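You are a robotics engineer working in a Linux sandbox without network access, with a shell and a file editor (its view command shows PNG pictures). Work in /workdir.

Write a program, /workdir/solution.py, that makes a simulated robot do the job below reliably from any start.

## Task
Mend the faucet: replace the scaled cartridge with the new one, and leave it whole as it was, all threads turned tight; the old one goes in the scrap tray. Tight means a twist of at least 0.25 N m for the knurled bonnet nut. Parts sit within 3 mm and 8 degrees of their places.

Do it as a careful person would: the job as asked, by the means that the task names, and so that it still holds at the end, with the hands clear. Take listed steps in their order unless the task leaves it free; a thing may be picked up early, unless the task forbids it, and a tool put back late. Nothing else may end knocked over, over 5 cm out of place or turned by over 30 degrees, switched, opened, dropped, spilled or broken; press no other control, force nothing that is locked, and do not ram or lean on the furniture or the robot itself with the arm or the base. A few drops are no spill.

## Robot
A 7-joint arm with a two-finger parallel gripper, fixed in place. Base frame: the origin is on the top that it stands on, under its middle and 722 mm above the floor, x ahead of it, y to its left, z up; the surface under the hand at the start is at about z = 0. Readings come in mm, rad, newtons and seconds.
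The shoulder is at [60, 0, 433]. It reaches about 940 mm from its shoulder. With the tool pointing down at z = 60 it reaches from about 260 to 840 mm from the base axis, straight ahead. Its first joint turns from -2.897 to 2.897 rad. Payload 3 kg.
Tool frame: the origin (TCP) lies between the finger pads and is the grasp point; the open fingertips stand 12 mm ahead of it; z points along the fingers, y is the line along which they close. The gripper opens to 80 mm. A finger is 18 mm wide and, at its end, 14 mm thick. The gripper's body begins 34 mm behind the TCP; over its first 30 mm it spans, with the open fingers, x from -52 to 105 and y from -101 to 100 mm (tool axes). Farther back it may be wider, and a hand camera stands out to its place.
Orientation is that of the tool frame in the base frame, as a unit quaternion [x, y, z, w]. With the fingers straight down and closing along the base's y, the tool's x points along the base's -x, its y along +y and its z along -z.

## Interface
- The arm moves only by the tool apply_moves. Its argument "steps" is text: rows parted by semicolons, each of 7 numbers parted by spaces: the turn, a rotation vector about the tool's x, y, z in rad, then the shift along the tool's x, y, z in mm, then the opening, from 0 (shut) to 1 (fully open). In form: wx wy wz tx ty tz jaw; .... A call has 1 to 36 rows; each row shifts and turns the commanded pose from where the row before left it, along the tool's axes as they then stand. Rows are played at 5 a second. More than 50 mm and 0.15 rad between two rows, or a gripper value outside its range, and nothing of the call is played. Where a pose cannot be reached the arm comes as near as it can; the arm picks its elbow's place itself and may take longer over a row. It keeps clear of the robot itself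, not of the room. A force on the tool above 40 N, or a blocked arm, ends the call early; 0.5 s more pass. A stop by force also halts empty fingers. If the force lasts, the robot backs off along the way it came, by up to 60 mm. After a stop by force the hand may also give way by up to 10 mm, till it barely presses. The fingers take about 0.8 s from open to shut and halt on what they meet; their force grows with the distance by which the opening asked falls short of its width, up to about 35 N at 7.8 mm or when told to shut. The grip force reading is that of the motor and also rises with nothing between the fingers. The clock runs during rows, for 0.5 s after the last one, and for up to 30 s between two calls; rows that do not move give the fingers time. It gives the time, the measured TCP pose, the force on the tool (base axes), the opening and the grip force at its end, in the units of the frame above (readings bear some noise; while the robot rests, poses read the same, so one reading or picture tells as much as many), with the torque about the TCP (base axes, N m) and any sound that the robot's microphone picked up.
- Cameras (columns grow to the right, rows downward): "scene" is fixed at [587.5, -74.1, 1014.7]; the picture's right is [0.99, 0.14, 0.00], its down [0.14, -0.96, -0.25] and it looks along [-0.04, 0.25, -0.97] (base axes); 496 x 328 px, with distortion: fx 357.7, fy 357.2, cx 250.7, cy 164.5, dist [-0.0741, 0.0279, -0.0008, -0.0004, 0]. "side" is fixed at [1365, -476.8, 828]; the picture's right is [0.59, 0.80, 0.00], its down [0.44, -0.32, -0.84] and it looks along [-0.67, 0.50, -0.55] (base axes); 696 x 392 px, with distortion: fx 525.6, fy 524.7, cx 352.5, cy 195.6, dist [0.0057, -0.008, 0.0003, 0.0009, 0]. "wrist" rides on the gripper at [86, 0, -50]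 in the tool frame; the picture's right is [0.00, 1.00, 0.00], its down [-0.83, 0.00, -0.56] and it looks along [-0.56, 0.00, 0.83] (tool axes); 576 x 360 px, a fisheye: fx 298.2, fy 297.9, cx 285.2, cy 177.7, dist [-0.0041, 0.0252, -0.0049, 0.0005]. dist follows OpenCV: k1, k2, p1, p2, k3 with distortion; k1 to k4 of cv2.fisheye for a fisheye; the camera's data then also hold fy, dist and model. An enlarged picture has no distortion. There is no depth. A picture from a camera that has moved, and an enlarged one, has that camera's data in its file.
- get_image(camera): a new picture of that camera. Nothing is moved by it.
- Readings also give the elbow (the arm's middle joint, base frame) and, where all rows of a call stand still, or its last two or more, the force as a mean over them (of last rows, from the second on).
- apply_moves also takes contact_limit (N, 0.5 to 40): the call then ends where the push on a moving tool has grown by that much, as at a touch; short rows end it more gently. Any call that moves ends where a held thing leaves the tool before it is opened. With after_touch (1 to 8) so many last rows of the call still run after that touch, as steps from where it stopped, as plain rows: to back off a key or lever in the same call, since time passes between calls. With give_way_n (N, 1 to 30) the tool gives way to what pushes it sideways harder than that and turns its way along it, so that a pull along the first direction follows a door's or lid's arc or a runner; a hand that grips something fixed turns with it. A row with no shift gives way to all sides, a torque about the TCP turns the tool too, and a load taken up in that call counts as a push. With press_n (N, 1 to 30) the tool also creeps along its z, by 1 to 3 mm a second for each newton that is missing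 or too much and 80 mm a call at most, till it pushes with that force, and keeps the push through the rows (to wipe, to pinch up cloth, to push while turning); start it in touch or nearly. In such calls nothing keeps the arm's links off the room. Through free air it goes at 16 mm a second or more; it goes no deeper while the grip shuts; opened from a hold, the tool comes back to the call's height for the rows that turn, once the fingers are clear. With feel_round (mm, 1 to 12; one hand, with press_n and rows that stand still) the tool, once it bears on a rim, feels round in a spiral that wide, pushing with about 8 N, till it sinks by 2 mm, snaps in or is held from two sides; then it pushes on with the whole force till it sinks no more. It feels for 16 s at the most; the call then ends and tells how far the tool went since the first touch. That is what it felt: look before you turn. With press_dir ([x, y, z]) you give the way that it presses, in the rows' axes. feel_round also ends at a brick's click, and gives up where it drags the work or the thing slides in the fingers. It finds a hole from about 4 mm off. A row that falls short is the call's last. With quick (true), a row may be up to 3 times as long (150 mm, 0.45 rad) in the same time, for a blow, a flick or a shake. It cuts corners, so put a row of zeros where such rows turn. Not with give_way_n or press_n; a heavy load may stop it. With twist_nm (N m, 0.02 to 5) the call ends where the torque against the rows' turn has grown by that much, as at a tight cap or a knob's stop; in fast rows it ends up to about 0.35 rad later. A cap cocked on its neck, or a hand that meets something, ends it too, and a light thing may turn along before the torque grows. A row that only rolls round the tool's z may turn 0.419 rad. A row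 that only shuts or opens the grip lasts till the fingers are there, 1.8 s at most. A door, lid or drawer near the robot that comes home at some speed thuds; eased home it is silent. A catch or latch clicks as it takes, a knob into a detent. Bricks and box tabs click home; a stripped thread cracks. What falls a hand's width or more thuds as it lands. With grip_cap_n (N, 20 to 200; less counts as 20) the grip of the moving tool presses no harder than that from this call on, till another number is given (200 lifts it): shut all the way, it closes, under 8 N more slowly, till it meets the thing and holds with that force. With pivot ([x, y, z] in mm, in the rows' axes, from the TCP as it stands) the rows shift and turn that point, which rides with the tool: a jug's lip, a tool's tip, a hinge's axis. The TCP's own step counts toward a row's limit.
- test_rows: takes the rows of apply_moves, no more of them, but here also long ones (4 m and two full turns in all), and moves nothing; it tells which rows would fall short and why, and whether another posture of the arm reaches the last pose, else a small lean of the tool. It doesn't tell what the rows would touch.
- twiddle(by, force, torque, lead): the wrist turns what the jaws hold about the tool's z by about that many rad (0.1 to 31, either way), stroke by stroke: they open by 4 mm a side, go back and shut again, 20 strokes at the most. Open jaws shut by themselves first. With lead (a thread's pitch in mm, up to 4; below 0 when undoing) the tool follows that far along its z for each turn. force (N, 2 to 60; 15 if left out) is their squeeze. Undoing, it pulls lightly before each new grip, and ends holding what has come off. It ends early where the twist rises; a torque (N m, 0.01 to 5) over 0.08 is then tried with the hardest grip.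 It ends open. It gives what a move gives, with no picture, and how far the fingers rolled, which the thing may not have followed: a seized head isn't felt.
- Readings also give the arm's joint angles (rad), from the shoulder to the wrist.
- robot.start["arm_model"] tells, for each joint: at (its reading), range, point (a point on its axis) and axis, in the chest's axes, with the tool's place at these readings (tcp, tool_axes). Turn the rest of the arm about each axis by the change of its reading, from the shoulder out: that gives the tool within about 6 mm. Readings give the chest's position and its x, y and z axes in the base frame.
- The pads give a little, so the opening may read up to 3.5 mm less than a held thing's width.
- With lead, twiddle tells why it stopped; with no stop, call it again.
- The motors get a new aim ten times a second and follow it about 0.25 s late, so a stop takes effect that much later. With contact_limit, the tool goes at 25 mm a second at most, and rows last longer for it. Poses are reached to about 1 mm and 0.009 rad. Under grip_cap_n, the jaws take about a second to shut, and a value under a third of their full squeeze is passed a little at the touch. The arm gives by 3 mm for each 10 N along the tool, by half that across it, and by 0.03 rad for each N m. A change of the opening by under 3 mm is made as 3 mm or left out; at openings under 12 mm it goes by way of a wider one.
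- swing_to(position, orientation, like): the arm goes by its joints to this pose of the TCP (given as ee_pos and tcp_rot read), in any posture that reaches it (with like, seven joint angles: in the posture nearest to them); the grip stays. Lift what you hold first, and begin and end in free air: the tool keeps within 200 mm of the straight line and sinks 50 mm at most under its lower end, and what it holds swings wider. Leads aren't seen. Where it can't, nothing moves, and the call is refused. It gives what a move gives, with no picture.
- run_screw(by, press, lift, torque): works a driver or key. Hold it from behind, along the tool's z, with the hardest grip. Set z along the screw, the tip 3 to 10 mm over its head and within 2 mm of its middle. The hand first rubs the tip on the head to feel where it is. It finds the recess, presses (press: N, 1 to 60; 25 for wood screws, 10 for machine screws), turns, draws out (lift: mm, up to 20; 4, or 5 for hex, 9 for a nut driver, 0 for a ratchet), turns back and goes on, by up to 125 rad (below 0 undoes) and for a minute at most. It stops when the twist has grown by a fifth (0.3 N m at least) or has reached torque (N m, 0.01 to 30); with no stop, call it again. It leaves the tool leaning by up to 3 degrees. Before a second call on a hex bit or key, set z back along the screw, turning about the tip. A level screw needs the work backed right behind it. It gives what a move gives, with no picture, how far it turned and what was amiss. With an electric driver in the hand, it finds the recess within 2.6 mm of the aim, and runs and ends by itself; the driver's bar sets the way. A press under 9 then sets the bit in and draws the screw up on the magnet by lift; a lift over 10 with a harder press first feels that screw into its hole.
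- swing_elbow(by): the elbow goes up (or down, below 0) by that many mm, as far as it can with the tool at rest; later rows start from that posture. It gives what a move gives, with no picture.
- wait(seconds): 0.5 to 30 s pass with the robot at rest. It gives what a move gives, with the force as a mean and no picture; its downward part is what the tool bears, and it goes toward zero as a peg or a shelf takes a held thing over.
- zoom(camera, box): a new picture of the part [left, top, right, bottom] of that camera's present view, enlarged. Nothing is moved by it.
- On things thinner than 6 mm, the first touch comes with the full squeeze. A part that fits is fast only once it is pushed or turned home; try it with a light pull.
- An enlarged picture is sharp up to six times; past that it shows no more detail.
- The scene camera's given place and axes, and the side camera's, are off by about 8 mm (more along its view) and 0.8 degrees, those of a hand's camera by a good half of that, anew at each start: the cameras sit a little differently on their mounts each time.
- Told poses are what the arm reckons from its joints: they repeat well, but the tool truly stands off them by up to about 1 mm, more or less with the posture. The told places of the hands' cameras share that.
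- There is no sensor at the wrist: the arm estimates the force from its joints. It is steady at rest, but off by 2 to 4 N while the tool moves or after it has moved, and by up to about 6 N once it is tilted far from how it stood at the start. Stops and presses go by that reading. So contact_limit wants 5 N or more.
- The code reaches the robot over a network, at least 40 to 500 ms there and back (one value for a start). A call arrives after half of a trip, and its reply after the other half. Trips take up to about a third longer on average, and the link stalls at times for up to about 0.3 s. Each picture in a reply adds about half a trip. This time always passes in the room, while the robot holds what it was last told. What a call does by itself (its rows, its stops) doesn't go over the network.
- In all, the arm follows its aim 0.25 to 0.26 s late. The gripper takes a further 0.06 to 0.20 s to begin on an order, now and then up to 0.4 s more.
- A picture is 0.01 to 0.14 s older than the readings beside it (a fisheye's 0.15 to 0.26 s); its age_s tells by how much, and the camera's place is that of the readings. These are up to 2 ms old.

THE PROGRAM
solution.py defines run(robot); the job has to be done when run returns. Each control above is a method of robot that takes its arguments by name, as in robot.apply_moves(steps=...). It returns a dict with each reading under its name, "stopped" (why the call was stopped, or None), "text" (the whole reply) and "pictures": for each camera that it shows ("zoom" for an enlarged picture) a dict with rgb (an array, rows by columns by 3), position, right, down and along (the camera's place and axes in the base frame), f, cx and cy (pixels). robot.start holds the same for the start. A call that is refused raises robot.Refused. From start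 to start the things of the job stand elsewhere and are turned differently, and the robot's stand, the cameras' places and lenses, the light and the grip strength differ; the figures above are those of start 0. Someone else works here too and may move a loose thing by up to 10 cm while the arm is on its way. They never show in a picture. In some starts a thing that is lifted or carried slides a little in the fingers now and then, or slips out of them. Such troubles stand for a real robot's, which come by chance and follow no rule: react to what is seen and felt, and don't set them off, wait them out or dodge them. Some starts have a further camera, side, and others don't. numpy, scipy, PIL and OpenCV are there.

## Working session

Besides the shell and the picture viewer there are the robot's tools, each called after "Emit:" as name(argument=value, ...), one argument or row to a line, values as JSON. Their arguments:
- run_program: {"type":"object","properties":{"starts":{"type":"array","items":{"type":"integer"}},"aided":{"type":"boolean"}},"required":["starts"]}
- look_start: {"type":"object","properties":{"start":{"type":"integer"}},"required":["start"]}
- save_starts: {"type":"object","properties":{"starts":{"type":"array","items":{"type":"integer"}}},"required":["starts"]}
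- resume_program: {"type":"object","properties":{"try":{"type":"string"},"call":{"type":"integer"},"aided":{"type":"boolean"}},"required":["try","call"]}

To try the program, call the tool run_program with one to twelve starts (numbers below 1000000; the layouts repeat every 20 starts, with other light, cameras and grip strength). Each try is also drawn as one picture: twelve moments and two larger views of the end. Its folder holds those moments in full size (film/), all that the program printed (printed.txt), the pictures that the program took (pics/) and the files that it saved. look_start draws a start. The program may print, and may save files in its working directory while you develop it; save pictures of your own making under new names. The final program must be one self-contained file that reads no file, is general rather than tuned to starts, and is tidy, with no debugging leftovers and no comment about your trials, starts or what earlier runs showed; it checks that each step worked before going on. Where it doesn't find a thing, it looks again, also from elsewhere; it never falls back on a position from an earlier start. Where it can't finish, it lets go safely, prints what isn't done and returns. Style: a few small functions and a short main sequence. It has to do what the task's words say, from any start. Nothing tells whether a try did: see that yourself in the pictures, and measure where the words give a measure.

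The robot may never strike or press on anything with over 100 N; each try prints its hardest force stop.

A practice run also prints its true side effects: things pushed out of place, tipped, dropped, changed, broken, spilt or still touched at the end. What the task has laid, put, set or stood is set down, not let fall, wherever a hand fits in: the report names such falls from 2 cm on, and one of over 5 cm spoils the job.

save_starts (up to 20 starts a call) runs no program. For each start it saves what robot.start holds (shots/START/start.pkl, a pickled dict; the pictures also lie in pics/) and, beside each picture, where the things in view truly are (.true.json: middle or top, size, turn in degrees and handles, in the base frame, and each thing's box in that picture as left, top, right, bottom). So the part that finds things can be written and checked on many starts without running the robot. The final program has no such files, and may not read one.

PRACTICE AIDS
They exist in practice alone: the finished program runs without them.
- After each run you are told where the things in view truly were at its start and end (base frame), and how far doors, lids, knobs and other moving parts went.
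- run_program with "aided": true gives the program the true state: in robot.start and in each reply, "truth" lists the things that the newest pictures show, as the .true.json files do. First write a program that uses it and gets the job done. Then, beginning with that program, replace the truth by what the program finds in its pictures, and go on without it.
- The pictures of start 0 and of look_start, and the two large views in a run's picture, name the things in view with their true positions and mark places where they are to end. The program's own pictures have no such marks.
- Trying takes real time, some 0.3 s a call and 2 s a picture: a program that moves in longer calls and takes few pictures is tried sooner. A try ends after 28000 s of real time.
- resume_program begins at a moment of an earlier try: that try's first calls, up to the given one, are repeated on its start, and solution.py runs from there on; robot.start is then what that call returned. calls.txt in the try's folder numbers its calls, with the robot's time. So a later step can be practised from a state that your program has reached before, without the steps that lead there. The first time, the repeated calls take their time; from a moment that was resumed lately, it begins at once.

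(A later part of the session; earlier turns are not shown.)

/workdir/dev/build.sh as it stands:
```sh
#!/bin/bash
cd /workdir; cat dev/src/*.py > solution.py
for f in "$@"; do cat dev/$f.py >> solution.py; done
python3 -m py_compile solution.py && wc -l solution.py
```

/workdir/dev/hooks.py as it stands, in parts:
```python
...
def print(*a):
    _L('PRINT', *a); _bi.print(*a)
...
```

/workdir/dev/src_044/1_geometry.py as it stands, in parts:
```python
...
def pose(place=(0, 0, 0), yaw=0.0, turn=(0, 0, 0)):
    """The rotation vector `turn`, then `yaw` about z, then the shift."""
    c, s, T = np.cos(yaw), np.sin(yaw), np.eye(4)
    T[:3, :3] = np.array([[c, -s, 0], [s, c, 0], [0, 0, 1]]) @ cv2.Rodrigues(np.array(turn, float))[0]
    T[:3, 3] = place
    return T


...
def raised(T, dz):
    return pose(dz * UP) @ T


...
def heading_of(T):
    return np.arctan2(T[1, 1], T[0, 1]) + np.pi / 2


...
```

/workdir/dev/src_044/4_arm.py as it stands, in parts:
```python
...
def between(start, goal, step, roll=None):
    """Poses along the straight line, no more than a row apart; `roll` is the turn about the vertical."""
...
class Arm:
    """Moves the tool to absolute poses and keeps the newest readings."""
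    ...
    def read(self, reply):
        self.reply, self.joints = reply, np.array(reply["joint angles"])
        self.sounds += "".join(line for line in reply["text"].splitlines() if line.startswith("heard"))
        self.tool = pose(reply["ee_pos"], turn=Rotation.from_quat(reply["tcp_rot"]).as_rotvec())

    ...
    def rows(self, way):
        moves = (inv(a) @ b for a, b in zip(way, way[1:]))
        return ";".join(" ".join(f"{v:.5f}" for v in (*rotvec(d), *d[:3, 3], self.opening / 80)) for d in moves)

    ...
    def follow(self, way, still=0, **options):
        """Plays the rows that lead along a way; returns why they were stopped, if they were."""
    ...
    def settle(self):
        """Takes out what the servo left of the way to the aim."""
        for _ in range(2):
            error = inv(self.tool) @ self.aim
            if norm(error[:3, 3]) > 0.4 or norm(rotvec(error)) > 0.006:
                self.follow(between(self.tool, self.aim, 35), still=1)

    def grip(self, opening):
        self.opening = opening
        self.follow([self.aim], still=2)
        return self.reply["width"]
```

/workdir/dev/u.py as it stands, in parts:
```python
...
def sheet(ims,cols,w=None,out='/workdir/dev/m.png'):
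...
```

```bash
cd /workdir/dev; cat src/1_geometry.py src/2_shapes.py; cat drops.py; cat u.py
```

```text
"""Replaces the cartridge of a mixer faucet.

Lengths are in mm; poses are 4x4 matrices in the base frame. The faucet and its parts have their own z
along their axis, with the spout, the handle and the lug toward their own -y. Everything is found by
laying its shape on the edges and colours of a picture, and the same shapes keep the hand clear.
"""
from contextlib import suppress
from functools import lru_cache
from itertools import product

import cv2
import numpy as np
from numpy.linalg import inv, norm
from scipy.optimize import least_squares
from scipy.spatial import ConvexHull
from scipy.spatial.transform import Rotation

UP = np.array([0.0, 0.0, 1.0])
TWELFTHS = np.arange(12) * np.pi / 6


class Trouble(Exception):
    """The job cannot go on."""


class Mishap(Trouble):
    """Something went wrong that another go at the step may put right."""


class Clinging(Mishap):
    """A part has come along with the opened fingers."""


# ---------------------------------------------------------------- poses

def pose(place=(0, 0, 0), yaw=0.0, turn=(0, 0, 0)):
    """The rotation vector `turn`, then `yaw` about z, then the shift."""
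    c, s, T = np.cos(yaw), np.sin(yaw), np.eye(4)
    T[:3, :3] = np.array([[c, -s, 0], [s, c, 0], [0, 0, 1]]) @ cv2.Rodrigues(np.array(turn, float))[0]
    T[:3, 3] = place
    return T


def hand_pose(place, heading, lean=0.0):
    """Fingers down, the camera's side toward `heading`; `lean` tips the fingers that way too."""
    return pose(place, heading, (np.pi, 0, 0)) @ pose(turn=(0, lean, 0))


def raised(T, dz):
    return pose(dz * UP) @ T


def nudged(T, x):
    return T @ pose(x[:3], turn=x[3:])


def carry(T, points):
    return np.asarray(points) @ T[:3, :3].T + T[:3, 3]


def rotvec(T):
    return Rotation.from_matrix(T[:3, :3]).as_rotvec()


def heading_of(T):
    return np.arctan2(T[1, 1], T[0, 1]) + np.pi / 2


def yaw_of(T):
    return np.arctan2(T[1, 0] - T[0, 1], T[0, 0] + T[1, 1])


def tilt_of(T):
    return np.arccos(np.clip(T[2, 2], -1, 1))


def wrap(angle):
    return (angle + np.pi) % (2 * np.pi) - np.pi


def grid(centre, radius, step):
    """Points on the bench within `radius` of a centre."""
    x, y = np.mgrid[-radius:radius + 1:step, -radius:radius + 1:step].reshape(2, -1)
    return np.c_[x + centre[0], y + centre[1], 0 * x][np.hypot(x, y) <= radius].astype(float)


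# ---------------------------------------------------------------- shapes

WOOD, BROWN, BRASS, RED, BLUE, GREY, ANY = range(7)
# log(red / green) and log(green / blue) of each colour, less those of the bench
HUES = np.array([(0, 0), (0.13, 0.04), (0.12, 0.65), (0.6, -0.15), (-0.38, -0.6), (-0.14, -0.24)], np.float32)


class Solid:
    """A convex body: its face planes, and points along its edges with the two faces that meet there."""

    def __init__(self, corners, colour=ANY, spacing=2.5):
        hull = ConvexHull(corners)
        self.corners, self.middle = hull.points, hull.points.mean(0)
        self.planes = np.unique(hull.equations.round(5), axis=0)
        face, corner = np.nonzero(hull.neighbors > np.arange(len(hull.neighbors))[:, None])
        normals = hull.equations[np.c_[face, hull.neighbors[face, corner]], :3]
        start, end = (hull.points[hull.simplices[face, (corner + k) % 3]] for k in (1, 2))
        bend, length = (normals[:, 0] * normals[:, 1]).sum(1), norm(end - start, axis=1)
        count = np.where(bend < 0.9999, np.round(length / spacing + 0.4), 0).astype(int)
        edge = np.repeat(np.arange(len(count)), count)
        share = np.concatenate([(np.arange(n) + 0.5) / max(n, 1) for n in count])
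        self.points = start[edge] + share[:, None] * (end - start)[edge]
        self.tangents, self.normals = ((end - start) / length[:, None])[edge], normals[edge]
        self.sharp, self.colours = bend[edge] < 0.6, np.full(len(edge), colour)
        self.inner = self.points + 0.25 * (self.middle - self.points)

    def hides(self, points, eye):
        here, there = (p @ self.planes[:, :3].T + self.planes[:, 3] + 0.02 for p in (points, eye))
        crossing = here / np.where(here == there, 1e-9, here - there)
        enter = np.where(here > there, crossing, 0).max(1)
        return np.maximum(enter, 0) < np.where(here > there, 1, np.where(here > 0, 0, crossing)).min(1)


class Shape:
    """Solids that make one rigid thing; the first is its bulk. A hollow one is hard and opaque only at its walls.
    `tint` is the share of it that should show its own colours: little for chrome, which mirrors the bench."""

    def __init__(self, *solids, walls=None, tint=0.7):
        self.solids, self.middle, self.tint = walls or solids, solids[0].middle, tint
        for key in ("corners", "points", "tangents", "normals", "sharp", "colours", "inner"):
            setattr(self, key, np.concatenate([getattr(solid, key) for solid in solids]))
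        self.radius = norm(self.corners - self.middle, axis=1).max()
        cloud = np.r_[self.corners, self.points]
        self.cloud = cloud[np.unique(cloud // 6, axis=0, return_index=True)[1]]

    def outline(self, eye):
        """Indices of the edge points that show as a contour or a sharp edge from `eye`."""
        facing = np.einsum("nkd,nd->nk", self.normals, eye - self.points) > 0
        drawn = np.flatnonzero((facing[:, 0] != facing[:, 1]) | (facing[:, 0] & self.sharp))
        return drawn[~self.hides(self.points[drawn], eye)]

    def hides(self, points, eye):
        return np.any([solid.hides(points, eye) for solid in self.solids], axis=0)

    def gap(self, points):
        """How far each point is outside the shape, at least."""
        return np.min([(points @ s.planes[:, :3].T + s.planes[:, 3]).max(-1) for s in self.solids], axis=0)


def box(x, y, z, *look):
    return Solid(list(product(x, y, z)), *look)


def lathe(profile, *look, sides=36, at=(0, 0)):
    """A turned body from (radius, height) pairs."""
    angles = (np.arange(sides) + 0.5) * 2 * np.pi / sides
    return Solid([(at[0] + r * np.cos(a), at[1] + r * np.sin(a), z) for r, z in profile for a in angles], *look)


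def disc(radius, z, at=(0, 0), colour=ANY):
    """A round mark or mouth on a face."""
    return lathe([(radius, z - 0.05), (radius, z + 0.05)], colour, sides=12 if radius < 5 else 32, at=at)


def clearance(one, here, other, there):
    """The gap between two shapes at their poses, at least."""
    T = inv(there) @ here
    rough = other.gap(carry(T, one.middle)) - one.radius
    return rough if rough > 30 else min(other.gap(carry(T, one.cloud)).min(), one.gap(carry(inv(T), other.cloud)).min())


def cartridge(colour):
    return Shape(lathe([(17.25, 0.3), (17.25, 32.2)], colour), lathe([(11.9, 32.2), (11.9, 44.4), (10.7, 45.6)], colour),
                 box((-4.5, 4.5), (-4.5, 4.5), (45.6, 63.6), GREY, 1.5), box((-3, 3), (-20, -17), (19, 32), RED, 1.5))


@lru_cache
def fingers(opening):
    return Shape(*[Solid([(x * half, side * (opening / 2 + y), z) for x in (-1, 1) for half, thick, z
                          in ((9, 14, 12), (9, 16, -8), (10.5, 27, -33)) for y in (0, thick)], ANY, 4) for side in (-1, 1)])


NUT = Shape(lathe([(27, 0), (27, 19)], BRASS, sides=12), disc(12.6, 19), disc(20.9, 0))
LEVER = Shape(lathe([(21.8, 0), (21.8, 25.5), (21.1, 27), (19.3, 27.7)]),
              Solid([(x, y, z - dz) for x in (-8.6, 8.6) for y, z in ((-19, 26), (-85.5, 35)) for dz in (0, 8)], GREY),
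              disc(2.75, 27.8, (-5, -6), RED), disc(2.75, 27.8, (5, -6), BLUE), tint=0.35)
FAUCET = Shape(box((-84, 84), (-114, 54), (0, 13), GREY, 5), lathe([(29.8, 13), (29.8, 18)]),
               lathe([(25.9, 18), (25.9, 82)]), box((-14.2, 14.2), (-102.6, -22), (45, 60.3)),
               lathe([(20.7, 82), (20.7, 94)], BRASS), disc(17.9, 94),
               *[disc(4, 14.5, at) for at in product((-70, 70), (-100, 40))])
LEDGES = [Shape(FAUCET.solids[k]) for k in (0, 2, 3)]       # plate, body and spout
CARTRIDGE_SEAT, NUT_SEAT, LEVER_SEAT = 65.7, 83.0, 111.0    # heights on the faucet
WHOLE = Shape(*FAUCET.solids, lathe([(26.6, NUT_SEAT), (26.6, NUT_SEAT + 19)], BRASS),
              *[Solid(solid.corners + LEVER_SEAT * UP, solid.colours[0]) for solid in LEVER.solids])
TRAY = Shape(Solid([(x * (56 + r * np.cos(a)), y * (41 + r * np.sin(a)), z) for x, y in product((-1, 1), repeat=2)
                    for a in TWELFTHS[:4] for r, z in ((6.5, 0), (8, 28))], RED, 4),
             walls=[box((-59, 59), (-44, 44), (0, 4))] + [box((-60, 60), (44 * s, 47 * s), (1, 28)) for s in (-1, 1)]
             + [box((59 * s, 62 * s), (-45, 45), (1, 28)) for s in (-1, 1)])
LEAFLET = Shape(Solid([(x, y, z) for x in (-210, 210) for y, z in ((-96, 0), (40, 265), (96, 0))], GREY, 10))
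CARTON = Shape(box((-40, 40), (-30, 30), (0, 50), BLUE, 5))
STAND = Shape(box((-150, 150), (-145, 190), (0, 100), ANY, 10))
HAND = Shape(Solid([(x * half, y, z) for x in (-1, 1) for y in (-101, 101) for half, z in ((23, -34), (32, -100))], ANY, 6),
             box((60, 105), (-17, 17), (-80, -36), ANY, 6), box((28, 70), (-10, 10), (-100, -55), ANY, 6),
             box((-53, -28), (-21, 21), (-90, -42), ANY, 6), lathe([(58, -100), (58, -260)], ANY, 12, sides=12))




# ======== drop tests ========
_trav = Shop.travel
def _travel(self, goal):
    if 'rng' not in _S:
        _S['rng'] = np.random.default_rng(int(self.robot.start['pictures']['scene']['rgb'].sum())); _S['left'] = 3; _S['did'] = set()
    rng = _S['rng']
    key = self.held and (self.held.name, self.arm.aim[2, 3] > 90)
    if self.held and _S['left'] and key not in _S['did'] and norm((goal - self.arm.aim)[:2, 3]) > 60:
        _S['did'].add(key)
        if rng.random() < 0.45:
            _S['left'] -= 1; _S['drop'] = rng.uniform(0.1, 0.9)
    try: return _trav(self, goal)
    finally: _S.pop('drop', None)
Shop.travel = _travel
_get = _R.__getattr__
def _getattr(s, n):
    g = _get(s, n)
    if n != 'apply_moves' or 'drop' not in _S: return g
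    def h(steps, **k):
        rows = steps.split(';'); i = int(_S.pop('drop') * len(rows))
        rows = rows[:i] + [' '.join(r.split()[:6] + ['1']) for r in rows[i:i + 3]]
        r = g(steps=';'.join(rows), **k); r['stopped'] = 'the held thing left the tool'
        _L('DROP', _S['shop'].held.name, r['ee_pos']); return r
    return h
_R.__getattr__ = _getattr
import json,glob,sys,pickle,time,os
for _f in sorted(glob.glob('/workdir/dev/src/*.py')): exec(compile(open(_f).read(),_f,'exec'))
rad=np.radians
def raw(f):
    c=json.load(open(f[:-4]+'.json')); c['rgb']=cv2.imread(f)[...,::-1].copy(); return c
def load(f,mount=np.eye(4),bench=None):
    c=raw(f); return Picture(c,bench_hue(c['rgb']) if bench is None else bench,mount)
def overlay(p,items,screens=(),k=1):
    im=cv2.resize(p.data['rgb'][...,::-1],None,fx=k,fy=k)
    for n,(sh,T) in enumerate(items):
        px=p.outline(sh,T,screens)[1]
        for u in px: cv2.circle(im,tuple(np.round(((u+.5)*k-.5)*8).astype(int)),8,[(0,255,0),(255,0,255),(255,255,0)][n%3],-1,cv2.LINE_AA,3)
    return im
def sheet(ims,cols,w=None,out='/workdir/dev/m.png'):
    if w:
        h=max(int(w*i.shape[0]/i.shape[1]) for i in ims); o=[]
        for i in ims:
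            j=cv2.resize(i,(w,int(w*i.shape[0]/i.shape[1])),interpolation=cv2.INTER_AREA); c=np.zeros((h,w,3),np.uint8); c[:len(j)]=j; o.append(c)
        ims=o
    ims=list(ims)
    while len(ims)%cols: ims.append(ims[0]*0)
    cv2.imwrite(out,np.vstack([np.hstack(ims[i:i+cols]) for i in range(0,len(ims),cols)]))
def show(T): return np.round(T[:3,3],1).tolist(), round(float(np.degrees(yaw_of(T))),1), round(float(np.degrees(tilt_of(T))),1)
def shot(s):
    st=pickle.load(open(f'/workdir/shots/{s}/start.pkl','rb')); T={}
    for f in glob.glob(f'/workdir/shots/{s}/pics/*.true.json'):
        for t in json.load(open(f))['things']: T[t['name']]=t
    return st,T
import re
def mount_of(run):
    l=[x for x in open(f'/workdir/runs/{run}/log.txt') if 'calibrate mount' in x][-1]
    a,b=[np.array(x.split(),float) for x in re.findall(r'\[([-0-9. e]+)\]',l)[:2]]
    m=re.search(r'F \[([-0-9., ]+)\] y([-0-9.]+)',l)
    return pose(a,turn=rad(b)), pose(np.array(m[1].split(','),float),rad(float(m[2])))
def pics(run,kind='zoom'):
    M,F=mount_of(run); bench=bench_hue(cv2.imread(f'/workdir/runs/{run}/pics/000_wrist.png')[...,::-1])
    return {int(f.split('/')[-1].split('_')[0]):(lambda f=f: load(f,M,bench)) for f in sorted(glob.glob(f'/workdir/runs/{run}/pics/*_{kind}.png'))},F
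def by_time(run):
    """wrist pictures (zoom or whole) in order, with the camera's place"""
    M,F=mount_of(run); bench=bench_hue(cv2.imread(f'/workdir/runs/{run}/pics/000_wrist.png')[...,::-1])
    return [(int(f.split('/')[-1].split('_')[0]),np.round(json.load(open(f[:-4]+'.json'))['position']).tolist()) for f in sorted(glob.glob(f'/workdir/runs/{run}/pics/*_zoom.png'))]
def near_pics(run,hand,tol=110):
    return [(k,p) for k,p in by_time(run) if norm(np.array(p)-hand)<tol]
```

```bash
cd /workdir; grep -v refine runs/044_start79/log.txt | sed -n 1,60p | cut -c1-210; ls runs/044_start79; sed -n 30,66p runs/044_start79/calls.txt | cut -c1-150
```

```text
  13.6 c2 travel [284.5, 337.8, 378.6] h-90 l9 q[0.8, -0.3, 0.2, 2.5, -0.0, 1.1, -0.6] (0.0s)
  19.0 c5 travel [261.0, 404.7, 270.2] h0 l17 q[0.9, -0.0, 0.2, 2.6, -0.6, 0.5, -1.5] (0.0s)
  23.0 c8 travel [308.9, 449.5, 245.0] h60 l-6 q[0.8, 0.2, 0.2, 2.3, -0.1, 0.7, -3.1] (0.0s)
  28.6 c11 travel [261.5, 443.0, 246.9] h-60 l23 q[1.2, 0.2, 0.0, 2.2, -0.4, 1.0, -0.6] (0.0s)
  33.5 c14 travel [215.6, 364.5, 287.5] h-150 l-6 q[1.1, -0.2, 0.1, 2.8, -0.1, 0.5, 0.7] (0.0s)
  36.5 c17 travel [279.4, 403.7, 252.0] h-180 l9 q[1.0, 0.1, -0.0, 2.5, 0.2, 0.7, 0.9] (0.0s)
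  36.5 c18 calibrate mount [ 1.09 -2.33 -6.61] [-0.09  0.3   0.19] F [258.4, 421.2, 0.1] y45.2 t0.0 (1.5s)
  42.1 c20 travel [136.9, 420.7, 486.2] h-180 l6 q[1.2, -0.4, 0.2, 2.3, 0.2, 1.2, 1.3] (0.0s)
  46.0 c22 travel [258.9, 299.7, 486.2] h-90 l6 q[1.0, -0.6, 0.0, 2.5, -0.0, 1.3, -0.6] (0.0s)
  50.3 c24 travel [363.3, 482.3, 486.2] h30 l6 q[1.1, -0.0, -0.0, 2.0, -0.1, 1.1, -2.6] (0.0s)
  74.8 c26 travel [301.3, 446.5, 358.2] h30 l0 q[1.1, -0.0, 0.0, 2.3, -0.0, 0.9, -2.6] (0.0s)
  78.5 c28 travel [285.2, 379.6, 361.7] h-60 l0 q[1.0, -0.2, 0.0, 2.5, 0.0, 0.8, -1.1] (0.0s)
  78.5 c29 choose lever hold [0.0, -0.0, 15.0] h-90 l0 hand [258.1, 421.5, 126.5] h-46 l0 goal [408.4, 241.2, 0.0] y0.0 t0.0 by [408.4, 241.2, 15.0] h-90 l0 (6.3s)
  89.0 c31 travel [258.1, 421.5, 166.5] h-46 l0 q[1.1, 0.3, 0.0, 2.5, -0.0, 0.3, -1.2] (0.0s)
  95.6 c36   > {'contact_limit': 8} [259.2, 421.4, 126.0] h-46 l0 w60.0 F [0.3, -0.3, 1.9] T [0.06, -0.11, 0.1]  []
  97.7 c37 take lever w44.0 hold [-0.5, 0.1, 14.6] h-90 l0 hand [258.4, 420.7, 126.1] h-46 l0 (0.2s)
 101.9 c38   > {} [258.7, 421.2, 150.4] h-46 l0 w44.0 F [0.7, 0.1, -1.3] T [-0.05, 0.09, -0.08]  ['heard: pop']
 101.9 c40 DROP lever [367.2, 291.0, 65.8]
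 105.3 c40   > {} [367.2, 291.0, 65.8] h-78 l-0 w80.0 F [0.5, 0.8, -1.9] T [-0.18, -0.02, 0.11] the held thing left the tool []
 105.3 c40 PRINT Mishap: the lever slipped in the fingers.
 107.4 c43 DROP lever [407.5, 241.1, 54.5]
 109.4 c43   > {} [407.5, 241.1, 54.5] h-90 l0 w80.0 F [0.8, 0.9, -2.0] T [0.01, 0.05, 0.08] the held thing left the tool []
 109.4 c43 PRINT Mishap: the lever slipped in the fingers.
 113.4 c46 travel [407.8, 241.3, 54.6] h-90 l0 q[0.7, 0.6, -0.0, 2.5, 0.2, 0.0, -1.1] (0.0s)
 119.6 c47   > {'contact_limit': 6} [408.6, 241.2, 14.8] h-90 l0 w44.0 F [0.5, -0.6, 1.6] T [0.14, -0.12, 0.26] stopped in row 27: the force on the tool changed by as much as was asked; the commanded pose now l
 129.4 c53 travel [257.9, 420.8, 152.7] h-45 l0 q[1.1, 0.3, 0.0, 2.5, -0.0, 0.3, -1.2] (0.1s)
 136.1 c59 line_up hold [-0.6, 0.2, 14.6] h-90 l-0 goal [257.9, 420.8, 126.7] h-45 l-0 (0.4s)
 139.5 c60   > {'contact_limit': 10} [257.9, 420.9, 127.2] h-45 l-1 w43.8 F [1.6, 0.5, 0.4] T [-0.07, -0.04, 0.06] stopped in row 13: the force on the tool changed by as much as was asked; the commanded pose no
 142.1 c61   > {} [258.0, 420.7, 125.8] h-45 l-0 w43.8 F [0.1, -6.7, 22.5] T [-0.41, 0.01, 0.08]  ['heard: snap']
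 147.9 c64   > {} [257.0, 421.0, 164.2] h-45 l-0 w57.8 F [0.6, -0.5, -0.9] T [0.17, -0.11, -0.13]  ['heard: pop']
 150.9 c66 PRINT Mishap: the lever clings to a finger.
 156.0 c69 travel [407.8, 241.3, 54.7] h-90 l-0 q[0.6, 0.6, 0.0, 2.5, 0.1, 0.0, -1.1] (0.1s)
 162.1 c70   > {'contact_limit': 6} [407.4, 242.1, 14.7] h-90 l-0 w44.0 F [0.5, 0.7, -0.5] T [-0.12, 0.03, 0.18] stopped in row 27: the force on the tool changed by as much as was asked; the commanded pose now 
 172.3 c76 travel [257.9, 420.8, 152.7] h-45 l-0 q[1.0, 0.3, 0.1, 2.5, -0.1, 0.3, -1.2] (0.1s)
 177.7 c81 line_up hold [-0.4, -0.1, 14.7] h-91 l-1 goal [258.1, 420.7, 126.8] h-45 l-1 (0.4s)
 181.1 c82   > {'contact_limit': 10} [258.2, 420.9, 127.3] h-46 l-1 w43.8 F [0.3, 0.1, -0.6] T [0.08, -0.1, 0.1] stopped in row 13: the force on the tool changed by as much as was asked; the commanded pose now 
 183.7 c83   > {} [258.0, 420.6, 125.9] h-46 l-0 w43.8 F [-4.1, -8.4, 22.4] T [-0.11, -0.1, 0.04]  ['heard: snap']
 188.5 c86   > {} [257.8, 420.4, 164.7] h-46 l-0 w57.8 F [0.7, 0.2, -1.5] T [-0.04, 0.03, -0.18]  ['heard: pop']
 191.3 c88 PRINT Mishap: the lever clings to a finger.
 196.4 c91 travel [408.0, 241.1, 54.9] h-90 l-1 q[0.6, 0.6, 0.0, 2.5, 0.1, 0.0, -1.0] (0.1s)
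 202.6 c92   > {'contact_limit': 6} [408.5, 242.3, 15.2] h-90 l-1 w43.5 F [1.5, 0.0, 1.2] T [-0.07, 0.04, 0.03] stopped in row 27: the force on the tool changed by as much as was asked; the commanded pose now l
 212.4 c98 travel [258.1, 420.7, 152.8] h-45 l-1 q[1.0, 0.4, 0.1, 2.5, -0.2, 0.3, -1.1] (0.1s)
 217.8 c103 line_up hold [-0.6, -0.1, 14.7] h-91 l-0 goal [258.0, 420.6, 126.9] h-45 l-0 (0.3s)
 221.2 c104   > {'contact_limit': 10} [258.6, 420.5, 127.0] h-45 l-0 w43.8 F [1.3, 0.9, -1.4] T [-0.05, 0.02, -0.01] stopped in row 13: the force on the tool changed by as much as was asked; the commanded pose 
 223.8 c105   > {} [257.8, 420.4, 125.7] h-45 l-0 w43.8 F [-3.4, -9.2, 22.0] T [-0.13, -0.02, 0.11]  ['heard: snap']
 229.4 c108   > {} [257.3, 419.9, 165.3] h-45 l-0 w57.8 F [0.8, 1.5, -1.5] T [-0.19, -0.11, -0.06]  ['heard: pop']
 232.2 c110 PRINT Mishap: the lever clings to a finger.
 237.3 c113 travel [407.7, 241.1, 54.8] h-90 l-0 q[0.6, 0.6, -0.0, 2.5, 0.0, 0.0, -1.0] (0.1s)
 243.7 c114   > {'contact_limit': 6} [408.3, 242.4, 14.7] h-90 l-0 w43.8 F [-1.1, 0.5, 2.0] T [-0.08, -0.05, 0.04] stopped in row 28: the force on the tool changed by as much as was asked; the commanded pose no
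 254.0 c120 travel [258.0, 420.6, 152.9] h-45 l-0 q[0.9, 0.4, 0.2, 2.5, -0.2, 0.3, -1.1] (0.1s)
 259.5 c125 line_up hold [-0.4, 0.2, 14.3] h-91 l-0 goal [257.9, 420.9, 126.4] h-45 l-0 (0.3s)
 262.9 c126   > {'contact_limit': 10} [258.3, 420.6, 127.1] h-45 l-1 w43.8 F [0.2, -0.1, 3.0] T [-0.16, 0.0, 0.12] stopped in row 13: the force on the tool changed by as much as was asked; the commanded pose no
 265.5 c127   > {} [258.2, 420.7, 125.7] h-45 l-1 w43.8 F [-3.5, -7.5, 21.2] T [0.0, -0.52, 0.06]  ['heard: snap']
 270.2 c130   > {} [257.6, 420.1, 164.6] h-45 l-0 w57.8 F [2.1, 0.3, -1.5] T [0.09, 0.02, -0.03]  ['heard: pop']
 272.8 c132 PRINT Mishap: the lever clings to a finger.
 277.9 c135 travel [407.9, 241.3, 54.4] h-90 l-0 q[0.6, 0.6, 0.0, 2.5, -0.0, 0.0, -0.9] (0.1s)
 284.3 c136   > {'contact_limit': 6} [407.8, 241.7, 14.7] h-90 l-0 w43.8 F [0.5, -0.7, 0.0] T [-0.07, -0.08, 0.12] stopped in row 28: the force on the tool changed by as much as was asked; the commanded pose no
 293.9 c142 travel [257.9, 420.9, 152.4] h-45 l-0 q[0.9, 0.4, 0.2, 2.5, -0.2, 0.3, -1.1] (0.1s)
 300.5 c148 line_up hold [-0.5, 0.0, 14.5] h-91 l-1 goal [258.0, 420.7, 126.6] h-45 l-1 (0.3s)
 303.8 c149   > {'contact_limit': 10} [257.9, 421.0, 127.1] h-46 l-0 w43.8 F [1.8, -0.1, -0.8] T [-0.14, -0.07, 0.13] stopped in row 13: the force on the tool changed by as much as was asked; the commanded pose
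calls.txt
film
film.png
log.txt
pics
printed.txt
solution.py
30 86.2 s test_rows
31 89.0 s apply_moves
32 90.2 s apply_moves
33 91.4 s apply_moves
34 91.7 s zoom
35 93.2 s apply_moves
36 95.6 s apply_moves
37 97.7 s apply_moves
38 101.9 s apply_moves
39 102.3 s test_rows
40 105.3 s apply_moves
41 107.4 s apply_moves
42 107.8 s test_rows
43 109.4 s apply_moves
44 111.8 s apply_moves
45 112.2 s test_rows
46 113.4 s apply_moves
47 119.6 s apply_moves
48 121.0 s apply_moves
49 122.7 s apply_moves
50 124.3 s apply_moves
51 125.5 s apply_moves
52 125.9 s test_rows
53 129.4 s apply_moves
54 130.6 s apply_moves
55 131.8 s apply_moves
56 132.1 s zoom
57 133.7 s apply_moves
58 134.9 s apply_moves
59 136.1 s apply_moves
60 139.5 s apply_moves
61 142.1 s apply_moves
62 143.9 s apply_moves
63 146.3 s apply_moves
64 147.9 s apply_moves
65 149.7 s apply_moves
66 150.9 s apply_moves
```

```bash
cd /workdir; cat > dev/exp.py <<'EOF'


def run(robot):
    arm = Arm(robot)
    def say(tag):
        r = arm.reply; print(tag, r['ee_pos'], 'w', r['width'], 'g', r['grip_force'], 'F', r['ft_force'], 'T', r['torque'], (r['stopped'] or '')[:50], [l for l in r['text'].split('\n') if l.startswith('heard')])
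    def pic(): robot.zoom(camera='wrist', box=[200, 150, 380, 290])
    arm.opening = 0; say('start')
    arm.follow(between(arm.tool, raised(arm.tool, -0.5), 2), still=2); say('relax'); pic()
    for o in (50, 58, 68, 80):
        arm.grip(o); say('open %d' % o); pic()
    for k in range(4):
        arm.follow(between(arm.aim, raised(arm.aim, 4), 2), still=2); say('up'); 
    pic()
    arm.follow(between(arm.aim, raised(arm.aim, 30), 5), still=2); say('up'); pic()
EOF
dev/build.sh exp
```

```text
1229 solution.py
```

Emit:
resume_program(
  try="044_start79",
  call=61,
)

```text
start 79: the program ran to its end; ended at 164 s after 17 calls; force stops 0; side effects: none; picture: runs/045_start79/film.png
truly, at the start (base frame, mm): new cartridge middle [193.0, 472.0, 32.0], turned 73.0 degrees; knurled bonnet nut middle [258.0, 421.0, 93.0], turned 45.0 degrees; faucet lever middle [281.0, 397.0, 129.0], turned 45.0 degrees; scrap tray top [463.0, 598.0, 4.0], turned 45.0 degrees; faucet leaflet middle [127.0, 638.0, 133.0], turned 52.0 degrees
truly, at the end (base frame, mm): new cartridge middle [193.0, 472.0, 32.0], turned 73.0 degrees; knurled bonnet nut middle [258.0, 421.0, 93.0], turned 45.0 degrees; faucet lever middle [282.0, 398.0, 129.0], turned 46.0 degrees; scrap tray top [463.0, 598.0, 4.0], turned 45.0 degrees; faucet leaflet middle [127.0, 638.0, 133.0], turned 52.0 degrees; scrap tray middle [463.0, 598.0, 14.0], turned 45.0 degrees
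start [258.1, 420.7, 125.8] w 43.8 g 41.0 F [0.1, -6.7, 22.5] T [-0.41, 0.01, 0.08]  ['heard: snap']
relax [258.1, 420.7, 125.8] w 43.8 g 41.2 F [0.1, -9.2, 25.1] T [-0.38, 0.01, 0.1]  []
open 50 [259.8, 422.1, 125.9] w 49.0 g 0.2 F [5.3, 7.3, -3.1] T [-0.28, -0.07, 0.07]  []
open 58 [262.7, 425.0, 125.8] w 56.2 g 0.1 F [7.1, 9.3, -3.8] T [-0.27, -0.11, 0.0]  []
open 68 [266.3, 428.6, 125.9] w 66.8 g 0.1 F [9.6, 11.6, -5.0] T [-0.21, -0.16, 0.08]  []
open 80 [270.5, 432.6, 125.9] w 78.2 g 0.0 F [9.8, 10.9, -5.4] T [-0.1, -0.29, 0.04]  []
up [256.8, 421.0, 120.2] w 80.0 g 0.0 F [1.3, -0.6, -1.6] T [0.26, 0.09, 0.03]  []
up [256.9, 421.2, 124.9] w 80.0 g 0.1 F [0.9, -0.2, -1.1] T [0.01, -0.04, -0.14]  []
up [257.0, 421.5, 128.4] w 80.0 g 0.1 F [1.3, -0.5, -0.6] T [-0.01, 0.02, -0.14]  []
up [257.1, 421.2, 132.6] w 80.0 g 0.0 F [0.1, -0.4, -0.7] T [0.07, -0.12, -0.13]  []
up [256.9, 420.5, 162.0] w 80.0 g 0.1 F [0.4, 0.9, 0.9] T [-0.13, -0.1, -0.18]  []
```

```bash
cd /workdir; ls runs/045_start79/pics; rm -f dev/m.png; python3 - <<'EOF'
exec(open('/workdir/dev/u.py').read())
fs=sorted(glob.glob('/workdir/runs/045_start79/pics/*_zoom.png'))[-7:]
sheet([cv2.imread(f) for f in fs],4,400)
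EOF
```

```text
080_zoom.json
080_zoom.png
082_zoom.json
082_zoom.png
085_zoom.json
085_zoom.png
087_zoom.json
087_zoom.png
089_zoom.json
089_zoom.png
095_zoom.json
095_zoom.png
097_zoom.json
097_zoom.png
```

View /workdir/dev/m.png

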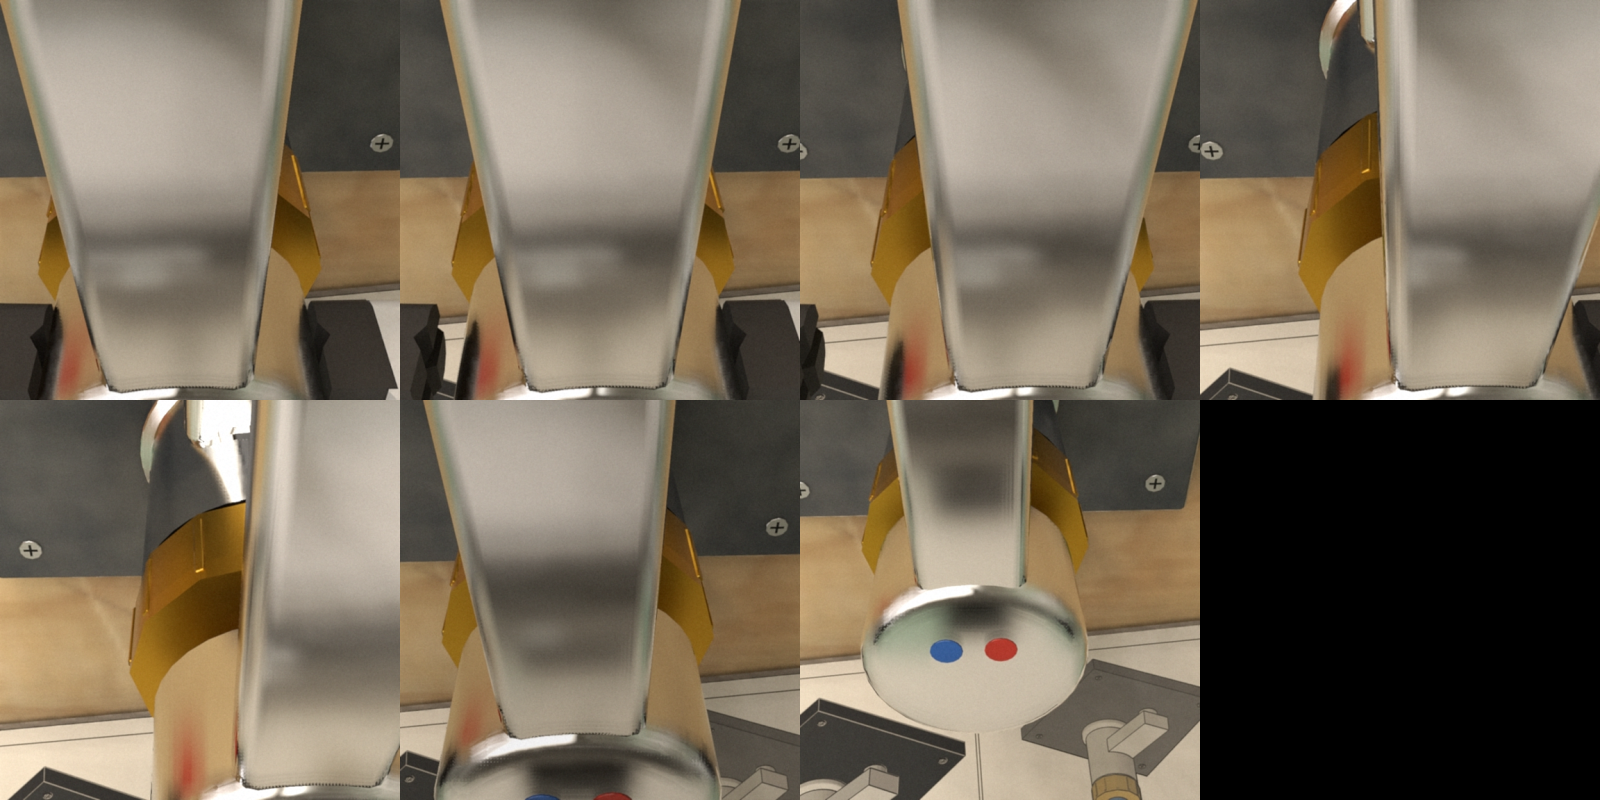

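```bash
cd /workdir; cat > dev/exp.py <<'EOF'


def run(robot):
    arm = Arm(robot)
    def say(tag):
        r = arm.reply; print(tag, r['ee_pos'], 'w', r['width'], 'g', r['grip_force'], 'F', r['ft_force'], (r['stopped'] or '')[:50], [l for l in r['text'].split('\n') if l.startswith('heard')])
    arm.opening = 0; say('start'); T0 = arm.tool
    def test():
        a = arm.tool; arm.grip(58); d = (inv(a) @ arm.tool)[1, 3]
        if abs(d) > 3:
            arm.grip(80); say(' cling80'); arm.grip(80); say(' again')
            arm.follow(between(arm.aim, raised(arm.aim, -2), 2), still=2); say(' moved')
        return round(d, 1)
    print('first', test())
    rng = np.random.default_rng(0)
    for dh in (0, 15, -15, 0):
        out = []
        for k in range(10):
            T = T0 @ pose(rng.normal(0, 0.5, 3), np.radians(dh + rng.normal(0, 1)))
            arm.follow(between(arm.aim, T, 10), still=1); arm.settle(); arm.grip(0); out.append(test())
        print(dh, out)
    arm.follow(between(arm.aim, raised(arm.aim, 40), 5), still=2); say('up')
EOF
dev/build.sh exp
```

```text
1236 solution.py
```

Emit:
resume_program(
  try="044_start79",
  call=37,
)

```text
start 79: the program ran to its end; ended at 374 s after 194 calls; force stops 3, the hardest at 52 N; side effects: none; picture: runs/046_start79/film.png
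truly, at the start (base frame, mm): new cartridge middle [193.0, 472.0, 32.0], turned 73.0 degrees; knurled bonnet nut middle [258.0, 421.0, 93.0], turned 45.0 degrees; faucet lever middle [281.0, 397.0, 129.0], turned 45.0 degrees; scrap tray top [463.0, 598.0, 4.0], turned 45.0 degrees; faucet leaflet middle [127.0, 638.0, 133.0], turned 52.0 degrees
truly, at the end (base frame, mm): new cartridge middle [193.0, 472.0, 32.0], turned 73.0 degrees; knurled bonnet nut middle [258.0, 421.0, 93.0], turned 45.0 degrees; faucet lever middle [282.0, 398.0, 130.0], turned 45.0 degrees; scrap tray top [463.0, 598.0, 4.0], turned 45.0 degrees; faucet leaflet middle [127.0, 638.0, 133.0], turned 52.0 degrees; scrap tray middle [463.0, 598.0, 14.0], turned 45.0 degrees
start [258.2, 420.7, 126.1] w 44.0 g 41.1 F [-1.8, -3.2, 1.4]  []
first -1.3
 cling80 [246.4, 409.4, 125.7] w 76.5 g 0.0 F [-20.0, -19.3, 9.2]  []
 again [246.4, 409.4, 125.7] w 76.5 g 0.1 F [-20.0, -19.2, 9.1]  []
 moved [247.6, 409.9, 125.2] w 74.8 g 0.1 F [-0.6, -0.2, 0.7] stopped in row 2: the force on the tool passed its ['heard: pop']
 cling80 [253.5, 416.5, 127.0] w 80.0 g 0.1 F [0.5, -0.9, -1.5]  []
 again [253.4, 416.3, 126.8] w 80.0 g 0.1 F [0.5, -0.9, -1.6]  []
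 moved [256.6, 419.6, 124.4] w 80.0 g 0.0 F [0.4, -0.9, -1.6]  []
0 [np.float64(0.0), np.float64(6.1), np.float64(3.1), np.float64(-0.0), np.float64(0.1), np.float64(0.4), np.float64(0.0), np.float64(0.0), np.float64(0.0), np.float64(-0.0)]
15 [np.float64(-0.0), np.float64(0.0), np.float64(0.0), np.float64(0.0), np.float64(0.0), np.float64(0.0), np.float64(-0.0), np.float64(-1.0), np.float64(0.3), np.float64(0.0)]
-15 [np.float64(-0.9), np.float64(0.0), np.float64(0.0), np.float64(-0.0), np.float64(-0.0), np.float64(0.0), np.float64(-0.6), np.float64(-0.0), np.float64(-0.0), np.float64(0.0)]
0 [np.float64(0.0), np.float64(-0.0), np.float64(0.1), np.float64(0.0), np.float64(0.0), np.float64(0.0), np.float64(0.0), np.float64(0.1), np.float64(-0.0), np.float64(0.0)]
up [257.7, 420.2, 166.7] w 58.0 g 0.1 F [0.8, 0.3, 0.3]  []
```

```bash
cd /workdir; cat > dev/exp.py <<'EOF'


def run(robot):
    arm = Arm(robot); T0 = arm.tool; arm.grip(58); rng = np.random.default_rng(1)
    def off(): return (inv(arm.aim) @ arm.tool)[:3, 3].round(1).tolist()
    def say(tag):
        r = arm.reply; print(tag, off(), 'w', r['width'], 'F', np.round(r['ft_force']).tolist(), (r['stopped'] or '')[:30], [l for l in r['text'].split('\n') if l.startswith('heard')])
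    def stuck(): return abs(off()[1]) > 2.5
    n = 0
    for k in range(300):
        T = T0 @ pose(rng.normal(0, 0.5, 3), np.radians(rng.normal(0, 1)))
        row = arm.rows([arm.aim, T]); z = '0 0 0 0 0 0 '
        arm.read(robot.apply_moves(steps=';'.join([row, z + '0', z + '0', z + '0.725', z + '0.725']))); arm.aim = T
        if arm.reply['stopped']: say('%d stop' % k); arm.aim = arm.tool
        if stuck():
            say('%d cling' % k); n += 1
            moves = [('x', pose((8, 0, 0))), ('down', pose((0, 0, 6))), ('roll', pose(yaw=0.25))]
            for name, M in (moves[n % 3:] + moves[:n % 3]):
                arm.follow(between(arm.aim, T @ M, 2), still=1); say('   ' + name)
                arm.follow(between(arm.aim, T, 3), still=1); say('   back')
                if not stuck(): break
            if stuck() or 'pop' in arm.sounds: break
    print('cycles', k)
EOF
dev/build.sh exp
```

```text
1237 solution.py
```

Emit:
resume_program(
  try="044_start79",
  call=37,
)

```text
start 79: the program ran to its end; ended at 113 s after 9 calls; force stops 0; side effects: wj lever is still touched; picture: runs/047_start79/film.png
truly, at the start (base frame, mm): new cartridge middle [193.0, 472.0, 32.0], turned 73.0 degrees; knurled bonnet nut middle [258.0, 421.0, 93.0], turned 45.0 degrees; faucet lever middle [281.0, 397.0, 129.0], turned 45.0 degrees; scrap tray top [463.0, 598.0, 4.0], turned 45.0 degrees; faucet leaflet middle [127.0, 638.0, 133.0], turned 52.0 degrees
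truly, at the end (base frame, mm): new cartridge middle [193.0, 472.0, 32.0], turned 73.0 degrees; knurled bonnet nut middle [258.0, 421.0, 93.0], turned 45.0 degrees; faucet lever middle [281.0, 398.0, 129.0], turned 45.0 degrees; scrap tray top [463.0, 598.0, 4.0], turned 45.0 degrees; faucet leaflet middle [127.0, 638.0, 133.0], turned 52.0 degrees; scrap tray middle [463.0, 598.0, 14.0], turned 45.0 degrees
1 cling [0.2, 5.8, 0.6] w 55.2 F [-16.0, -14.0, 2.0]  []
   down [0.2, 5.5, -5.1] w 54.8 F [-17.0, -19.0, 17.0]  []
   back [0.1, 5.8, 0.6] w 55.5 F [-14.0, -14.0, 2.0]  []
   roll [-0.1, 6.3, 0.5] w 55.8 F [-9.0, -14.0, 2.0]  []
   back [-1.8, 5.7, 0.5] w 55.2 F [-19.0, -10.0, 2.0]  []
   x [-9.6, 5.8, 0.6] w 55.2 F [-33.0, 7.0, -2.0]  []
   back [-1.6, 5.8, 0.5] w 55.2 F [-18.0, -11.0, 2.0]  []
cycles 1
```

```bash
cd /workdir; cat > dev/exp.py <<'EOF'


def run(robot):
    arm = Arm(robot); T0 = arm.tool; arm.grip(58); rng = np.random.default_rng(2)
    def off(): return (inv(arm.aim) @ arm.tool)[:3, 3].round(1).tolist()
    def say(tag):
        r = arm.reply; print(tag, off(), 'w', r['width'], 'F', np.round(r['ft_force']).tolist(), (r['stopped'] or '')[:30], [l for l in r['text'].split('\n') if l.startswith('heard')])
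    def stuck(): return abs(off()[1]) > 2.5
    for name, M, cap in CONDS:
        arm.follow(between(arm.aim, T0 @ M, 5), still=1); arm.settle()
        for k in range(N):
            T = T0 @ M @ pose(rng.normal(0, 0.5, 3), np.radians(rng.normal(0, 1)))
            row = arm.rows([arm.aim, T]); z = '0 0 0 0 0 0 '
            arm.read(robot.apply_moves(steps=';'.join([row, z + '0', z + '0', z + '0.725', z + '0.725']), grip_cap_n=cap)); arm.aim = T
            if arm.reply['stopped']: say('%d stop' % k); arm.aim = arm.tool
            if stuck():
                say('%s %d cling' % (name, k)); return release(arm, robot, say, T)
        print(name, 'clean')
def release(arm, robot, say, T):
    for o in (0, 58, 70, 80): arm.grip(o); say(' o%d' % o)
N = 25
CONDS = [('h+15', pose(yaw=0.26), 200), ('h-15', pose(yaw=-0.26), 200), ('h+7', pose(yaw=0.13), 200), ('lean', pose(turn=(0, 0.1, 0)), 200), ('cap20', np.eye(4), 20), ('asis', np.eye(4), 200)]
EOF
dev/build.sh exp
```

```text
1236 solution.py
```

Emit:
resume_program(
  try="044_start79",
  call=36,
)

```text
start 79: the program ran to its end; ended at 485 s after 167 calls; force stops 0; side effects: none; picture: runs/048_start79/film.png
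truly, at the start (base frame, mm): new cartridge middle [193.0, 472.0, 32.0], turned 73.0 degrees; knurled bonnet nut middle [258.0, 421.0, 93.0], turned 45.0 degrees; faucet lever middle [281.0, 397.0, 129.0], turned 45.0 degrees; scrap tray top [463.0, 598.0, 4.0], turned 45.0 degrees; faucet leaflet middle [127.0, 638.0, 133.0], turned 52.0 degrees
truly, at the end (base frame, mm): new cartridge middle [193.0, 472.0, 32.0], turned 73.0 degrees; knurled bonnet nut middle [258.0, 421.0, 93.0], turned 45.0 degrees; faucet lever middle [282.0, 398.0, 130.0], turned 46.0 degrees; scrap tray top [463.0, 598.0, 4.0], turned 45.0 degrees; faucet leaflet middle [127.0, 638.0, 133.0], turned 52.0 degrees; scrap tray middle [463.0, 598.0, 14.0], turned 45.0 degrees
h+15 clean
h-15 clean
h+7 clean
lean clean
cap20 clean
asis clean
```

```bash
cd /workdir; cat > dev/exp.py <<'EOF'


def run(robot):
    arm = Arm(robot); T0 = arm.tool; arm.grip(58); rng = np.random.default_rng()
    def off(): return (inv(arm.aim) @ arm.tool)[:3, 3].round(1).tolist()
    def say(tag):
        r = arm.reply; print(tag, off(), 'w', r['width'], 'F', np.round(r['ft_force']).tolist(), (r['stopped'] or '')[:30], [l for l in r['text'].split('\n') if l.startswith('heard')])
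    def stuck(): return abs(off()[1]) > 2.5
    for name, M, cap in CONDS:
        arm.follow(between(arm.aim, T0 @ M, 5), still=1); arm.settle()
        for k in range(N):
            T = T0 @ M @ pose(rng.normal(0, 0.5, 3), np.radians(rng.normal(0, 1)))
            row = arm.rows([arm.aim, T]); z = '0 0 0 0 0 0 '
            arm.read(robot.apply_moves(steps=';'.join([row, z + '0', z + '0', z + '0.725', z + '0.725']), grip_cap_n=cap)); arm.aim = T
            if arm.reply['stopped']: say('%d stop' % k); arm.aim = arm.tool
            if stuck():
                say('%s %d cling h%.1f' % (name, k, np.degrees(heading_of(arm.tool)))); return release(arm, robot, say, T)
        print(name, 'clean')
def release(arm, robot, say, T):
    for o in (0, 58, 70, 80): arm.grip(o); say(' o%d' % o)
N = 60
CONDS = [('asis', np.eye(4), 200)]
EOF
dev/build.sh exp
```

```text
1236 solution.py
```

Emit:
resume_program(
  try="044_start79",
  call=36,
)

```text
start 79: the program ran to its end; ended at 136 s after 19 calls; force stops 1, the hardest at 40 N; side effects: wj lever is still touched; picture: runs/049_start79/film.png
truly, at the start (base frame, mm): new cartridge middle [193.0, 472.0, 32.0], turned 73.0 degrees; knurled bonnet nut middle [258.0, 421.0, 93.0], turned 45.0 degrees; faucet lever middle [281.0, 397.0, 129.0], turned 45.0 degrees; scrap tray top [463.0, 598.0, 4.0], turned 45.0 degrees; faucet leaflet middle [127.0, 638.0, 133.0], turned 52.0 degrees
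truly, at the end (base frame, mm): new cartridge middle [193.0, 472.0, 32.0], turned 73.0 degrees; knurled bonnet nut middle [258.0, 421.0, 93.0], turned 45.0 degrees; faucet lever middle [282.0, 398.0, 131.0], turned 45.0 degrees; scaled cartridge middle [259.0, 420.0, 98.0], turned 45.0 degrees; scrap tray top [463.0, 598.0, 4.0], turned 45.0 degrees; faucet leaflet middle [127.0, 638.0, 133.0], turned 52.0 degrees; scrap tray middle [463.0, 598.0, 14.0], turned 45.0 degrees
11 stop [-0.4, 1.0, -0.6] w 44.0 F [1.0, -0.0, -1.0] stopped in row 2: the force on []
asis 12 cling h-45.8 [0.2, 7.1, 0.7] w 55.5 F [-11.0, -15.0, 4.0]  []
 o0 [-0.0, 0.8, -0.0] w 43.8 F [-2.0, -2.0, 0.0]  ['heard: pop']
 o58 [0.1, 6.9, 0.4] w 55.8 F [-10.0, -12.0, 4.0]  []
 o70 [-0.1, 12.8, 0.1] w 67.8 F [-10.0, -10.0, 4.0]  []
 o80 [0.0, 17.7, -0.0] w 78.5 F [-10.0, -8.0, 2.0]  []
```

Emit:
resume_program(
  try="044_start79",
  call=36,
)

```text
start 79: the program ran to its end; ended at 114 s after 9 calls; force stops 0; side effects: wj lever is still touched; picture: runs/050_start79/film.png
truly, at the start (base frame, mm): new cartridge middle [193.0, 472.0, 32.0], turned 73.0 degrees; knurled bonnet nut middle [258.0, 421.0, 93.0], turned 45.0 degrees; faucet lever middle [281.0, 397.0, 129.0], turned 45.0 degrees; scrap tray top [463.0, 598.0, 4.0], turned 45.0 degrees; faucet leaflet middle [127.0, 638.0, 133.0], turned 52.0 degrees
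truly, at the end (base frame, mm): new cartridge middle [193.0, 472.0, 32.0], turned 73.0 degrees; knurled bonnet nut middle [258.0, 421.0, 93.0], turned 45.0 degrees; faucet lever middle [282.0, 398.0, 131.0], turned 45.0 degrees; scaled cartridge middle [259.0, 420.0, 98.0], turned 45.0 degrees; scrap tray top [463.0, 598.0, 4.0], turned 45.0 degrees; faucet leaflet middle [127.0, 638.0, 133.0], turned 52.0 degrees; scrap tray middle [463.0, 598.0, 14.0], turned 45.0 degrees
asis 2 cling h-46.4 [-0.6, 6.9, -0.2] w 55.0 F [-14.0, -14.0, 5.0]  []
 o0 [-0.1, 0.8, -1.1] w 43.8 F [-2.0, -2.0, 0.0]  ['heard: pop']
 o58 [-0.0, 6.5, -0.5] w 55.8 F [-10.0, -13.0, 4.0]  []
 o70 [-0.2, 12.6, -0.9] w 67.8 F [-8.0, -11.0, 4.0]  []
 o80 [-0.3, 17.9, -1.0] w 78.5 F [-7.0, -11.0, 3.0]  []
```

Emit:
resume_program(
  try="044_start79",
  call=36,
)

```text
start 79: the program ran to its end; ended at 237 s after 62 calls; force stops 1, the hardest at 40 N; side effects: none; picture: runs/051_start79/film.png
truly, at the start (base frame, mm): new cartridge middle [193.0, 472.0, 32.0], turned 73.0 degrees; knurled bonnet nut middle [258.0, 421.0, 93.0], turned 45.0 degrees; faucet lever middle [281.0, 397.0, 129.0], turned 45.0 degrees; scrap tray top [463.0, 598.0, 4.0], turned 45.0 degrees; faucet leaflet middle [127.0, 638.0, 133.0], turned 52.0 degrees
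truly, at the end (base frame, mm): new cartridge middle [193.0, 472.0, 32.0], turned 73.0 degrees; knurled bonnet nut middle [258.0, 421.0, 93.0], turned 45.0 degrees; faucet lever middle [281.0, 398.0, 130.0], turned 45.0 degrees; scrap tray top [463.0, 598.0, 4.0], turned 45.0 degrees; faucet leaflet middle [127.0, 638.0, 133.0], turned 52.0 degrees; scrap tray middle [463.0, 598.0, 14.0], turned 45.0 degrees
2 stop [0.3, 1.7, -0.4] w 44.0 F [1.0, -0.0, 2.0] stopped in row 2: the force on []
asis clean
```

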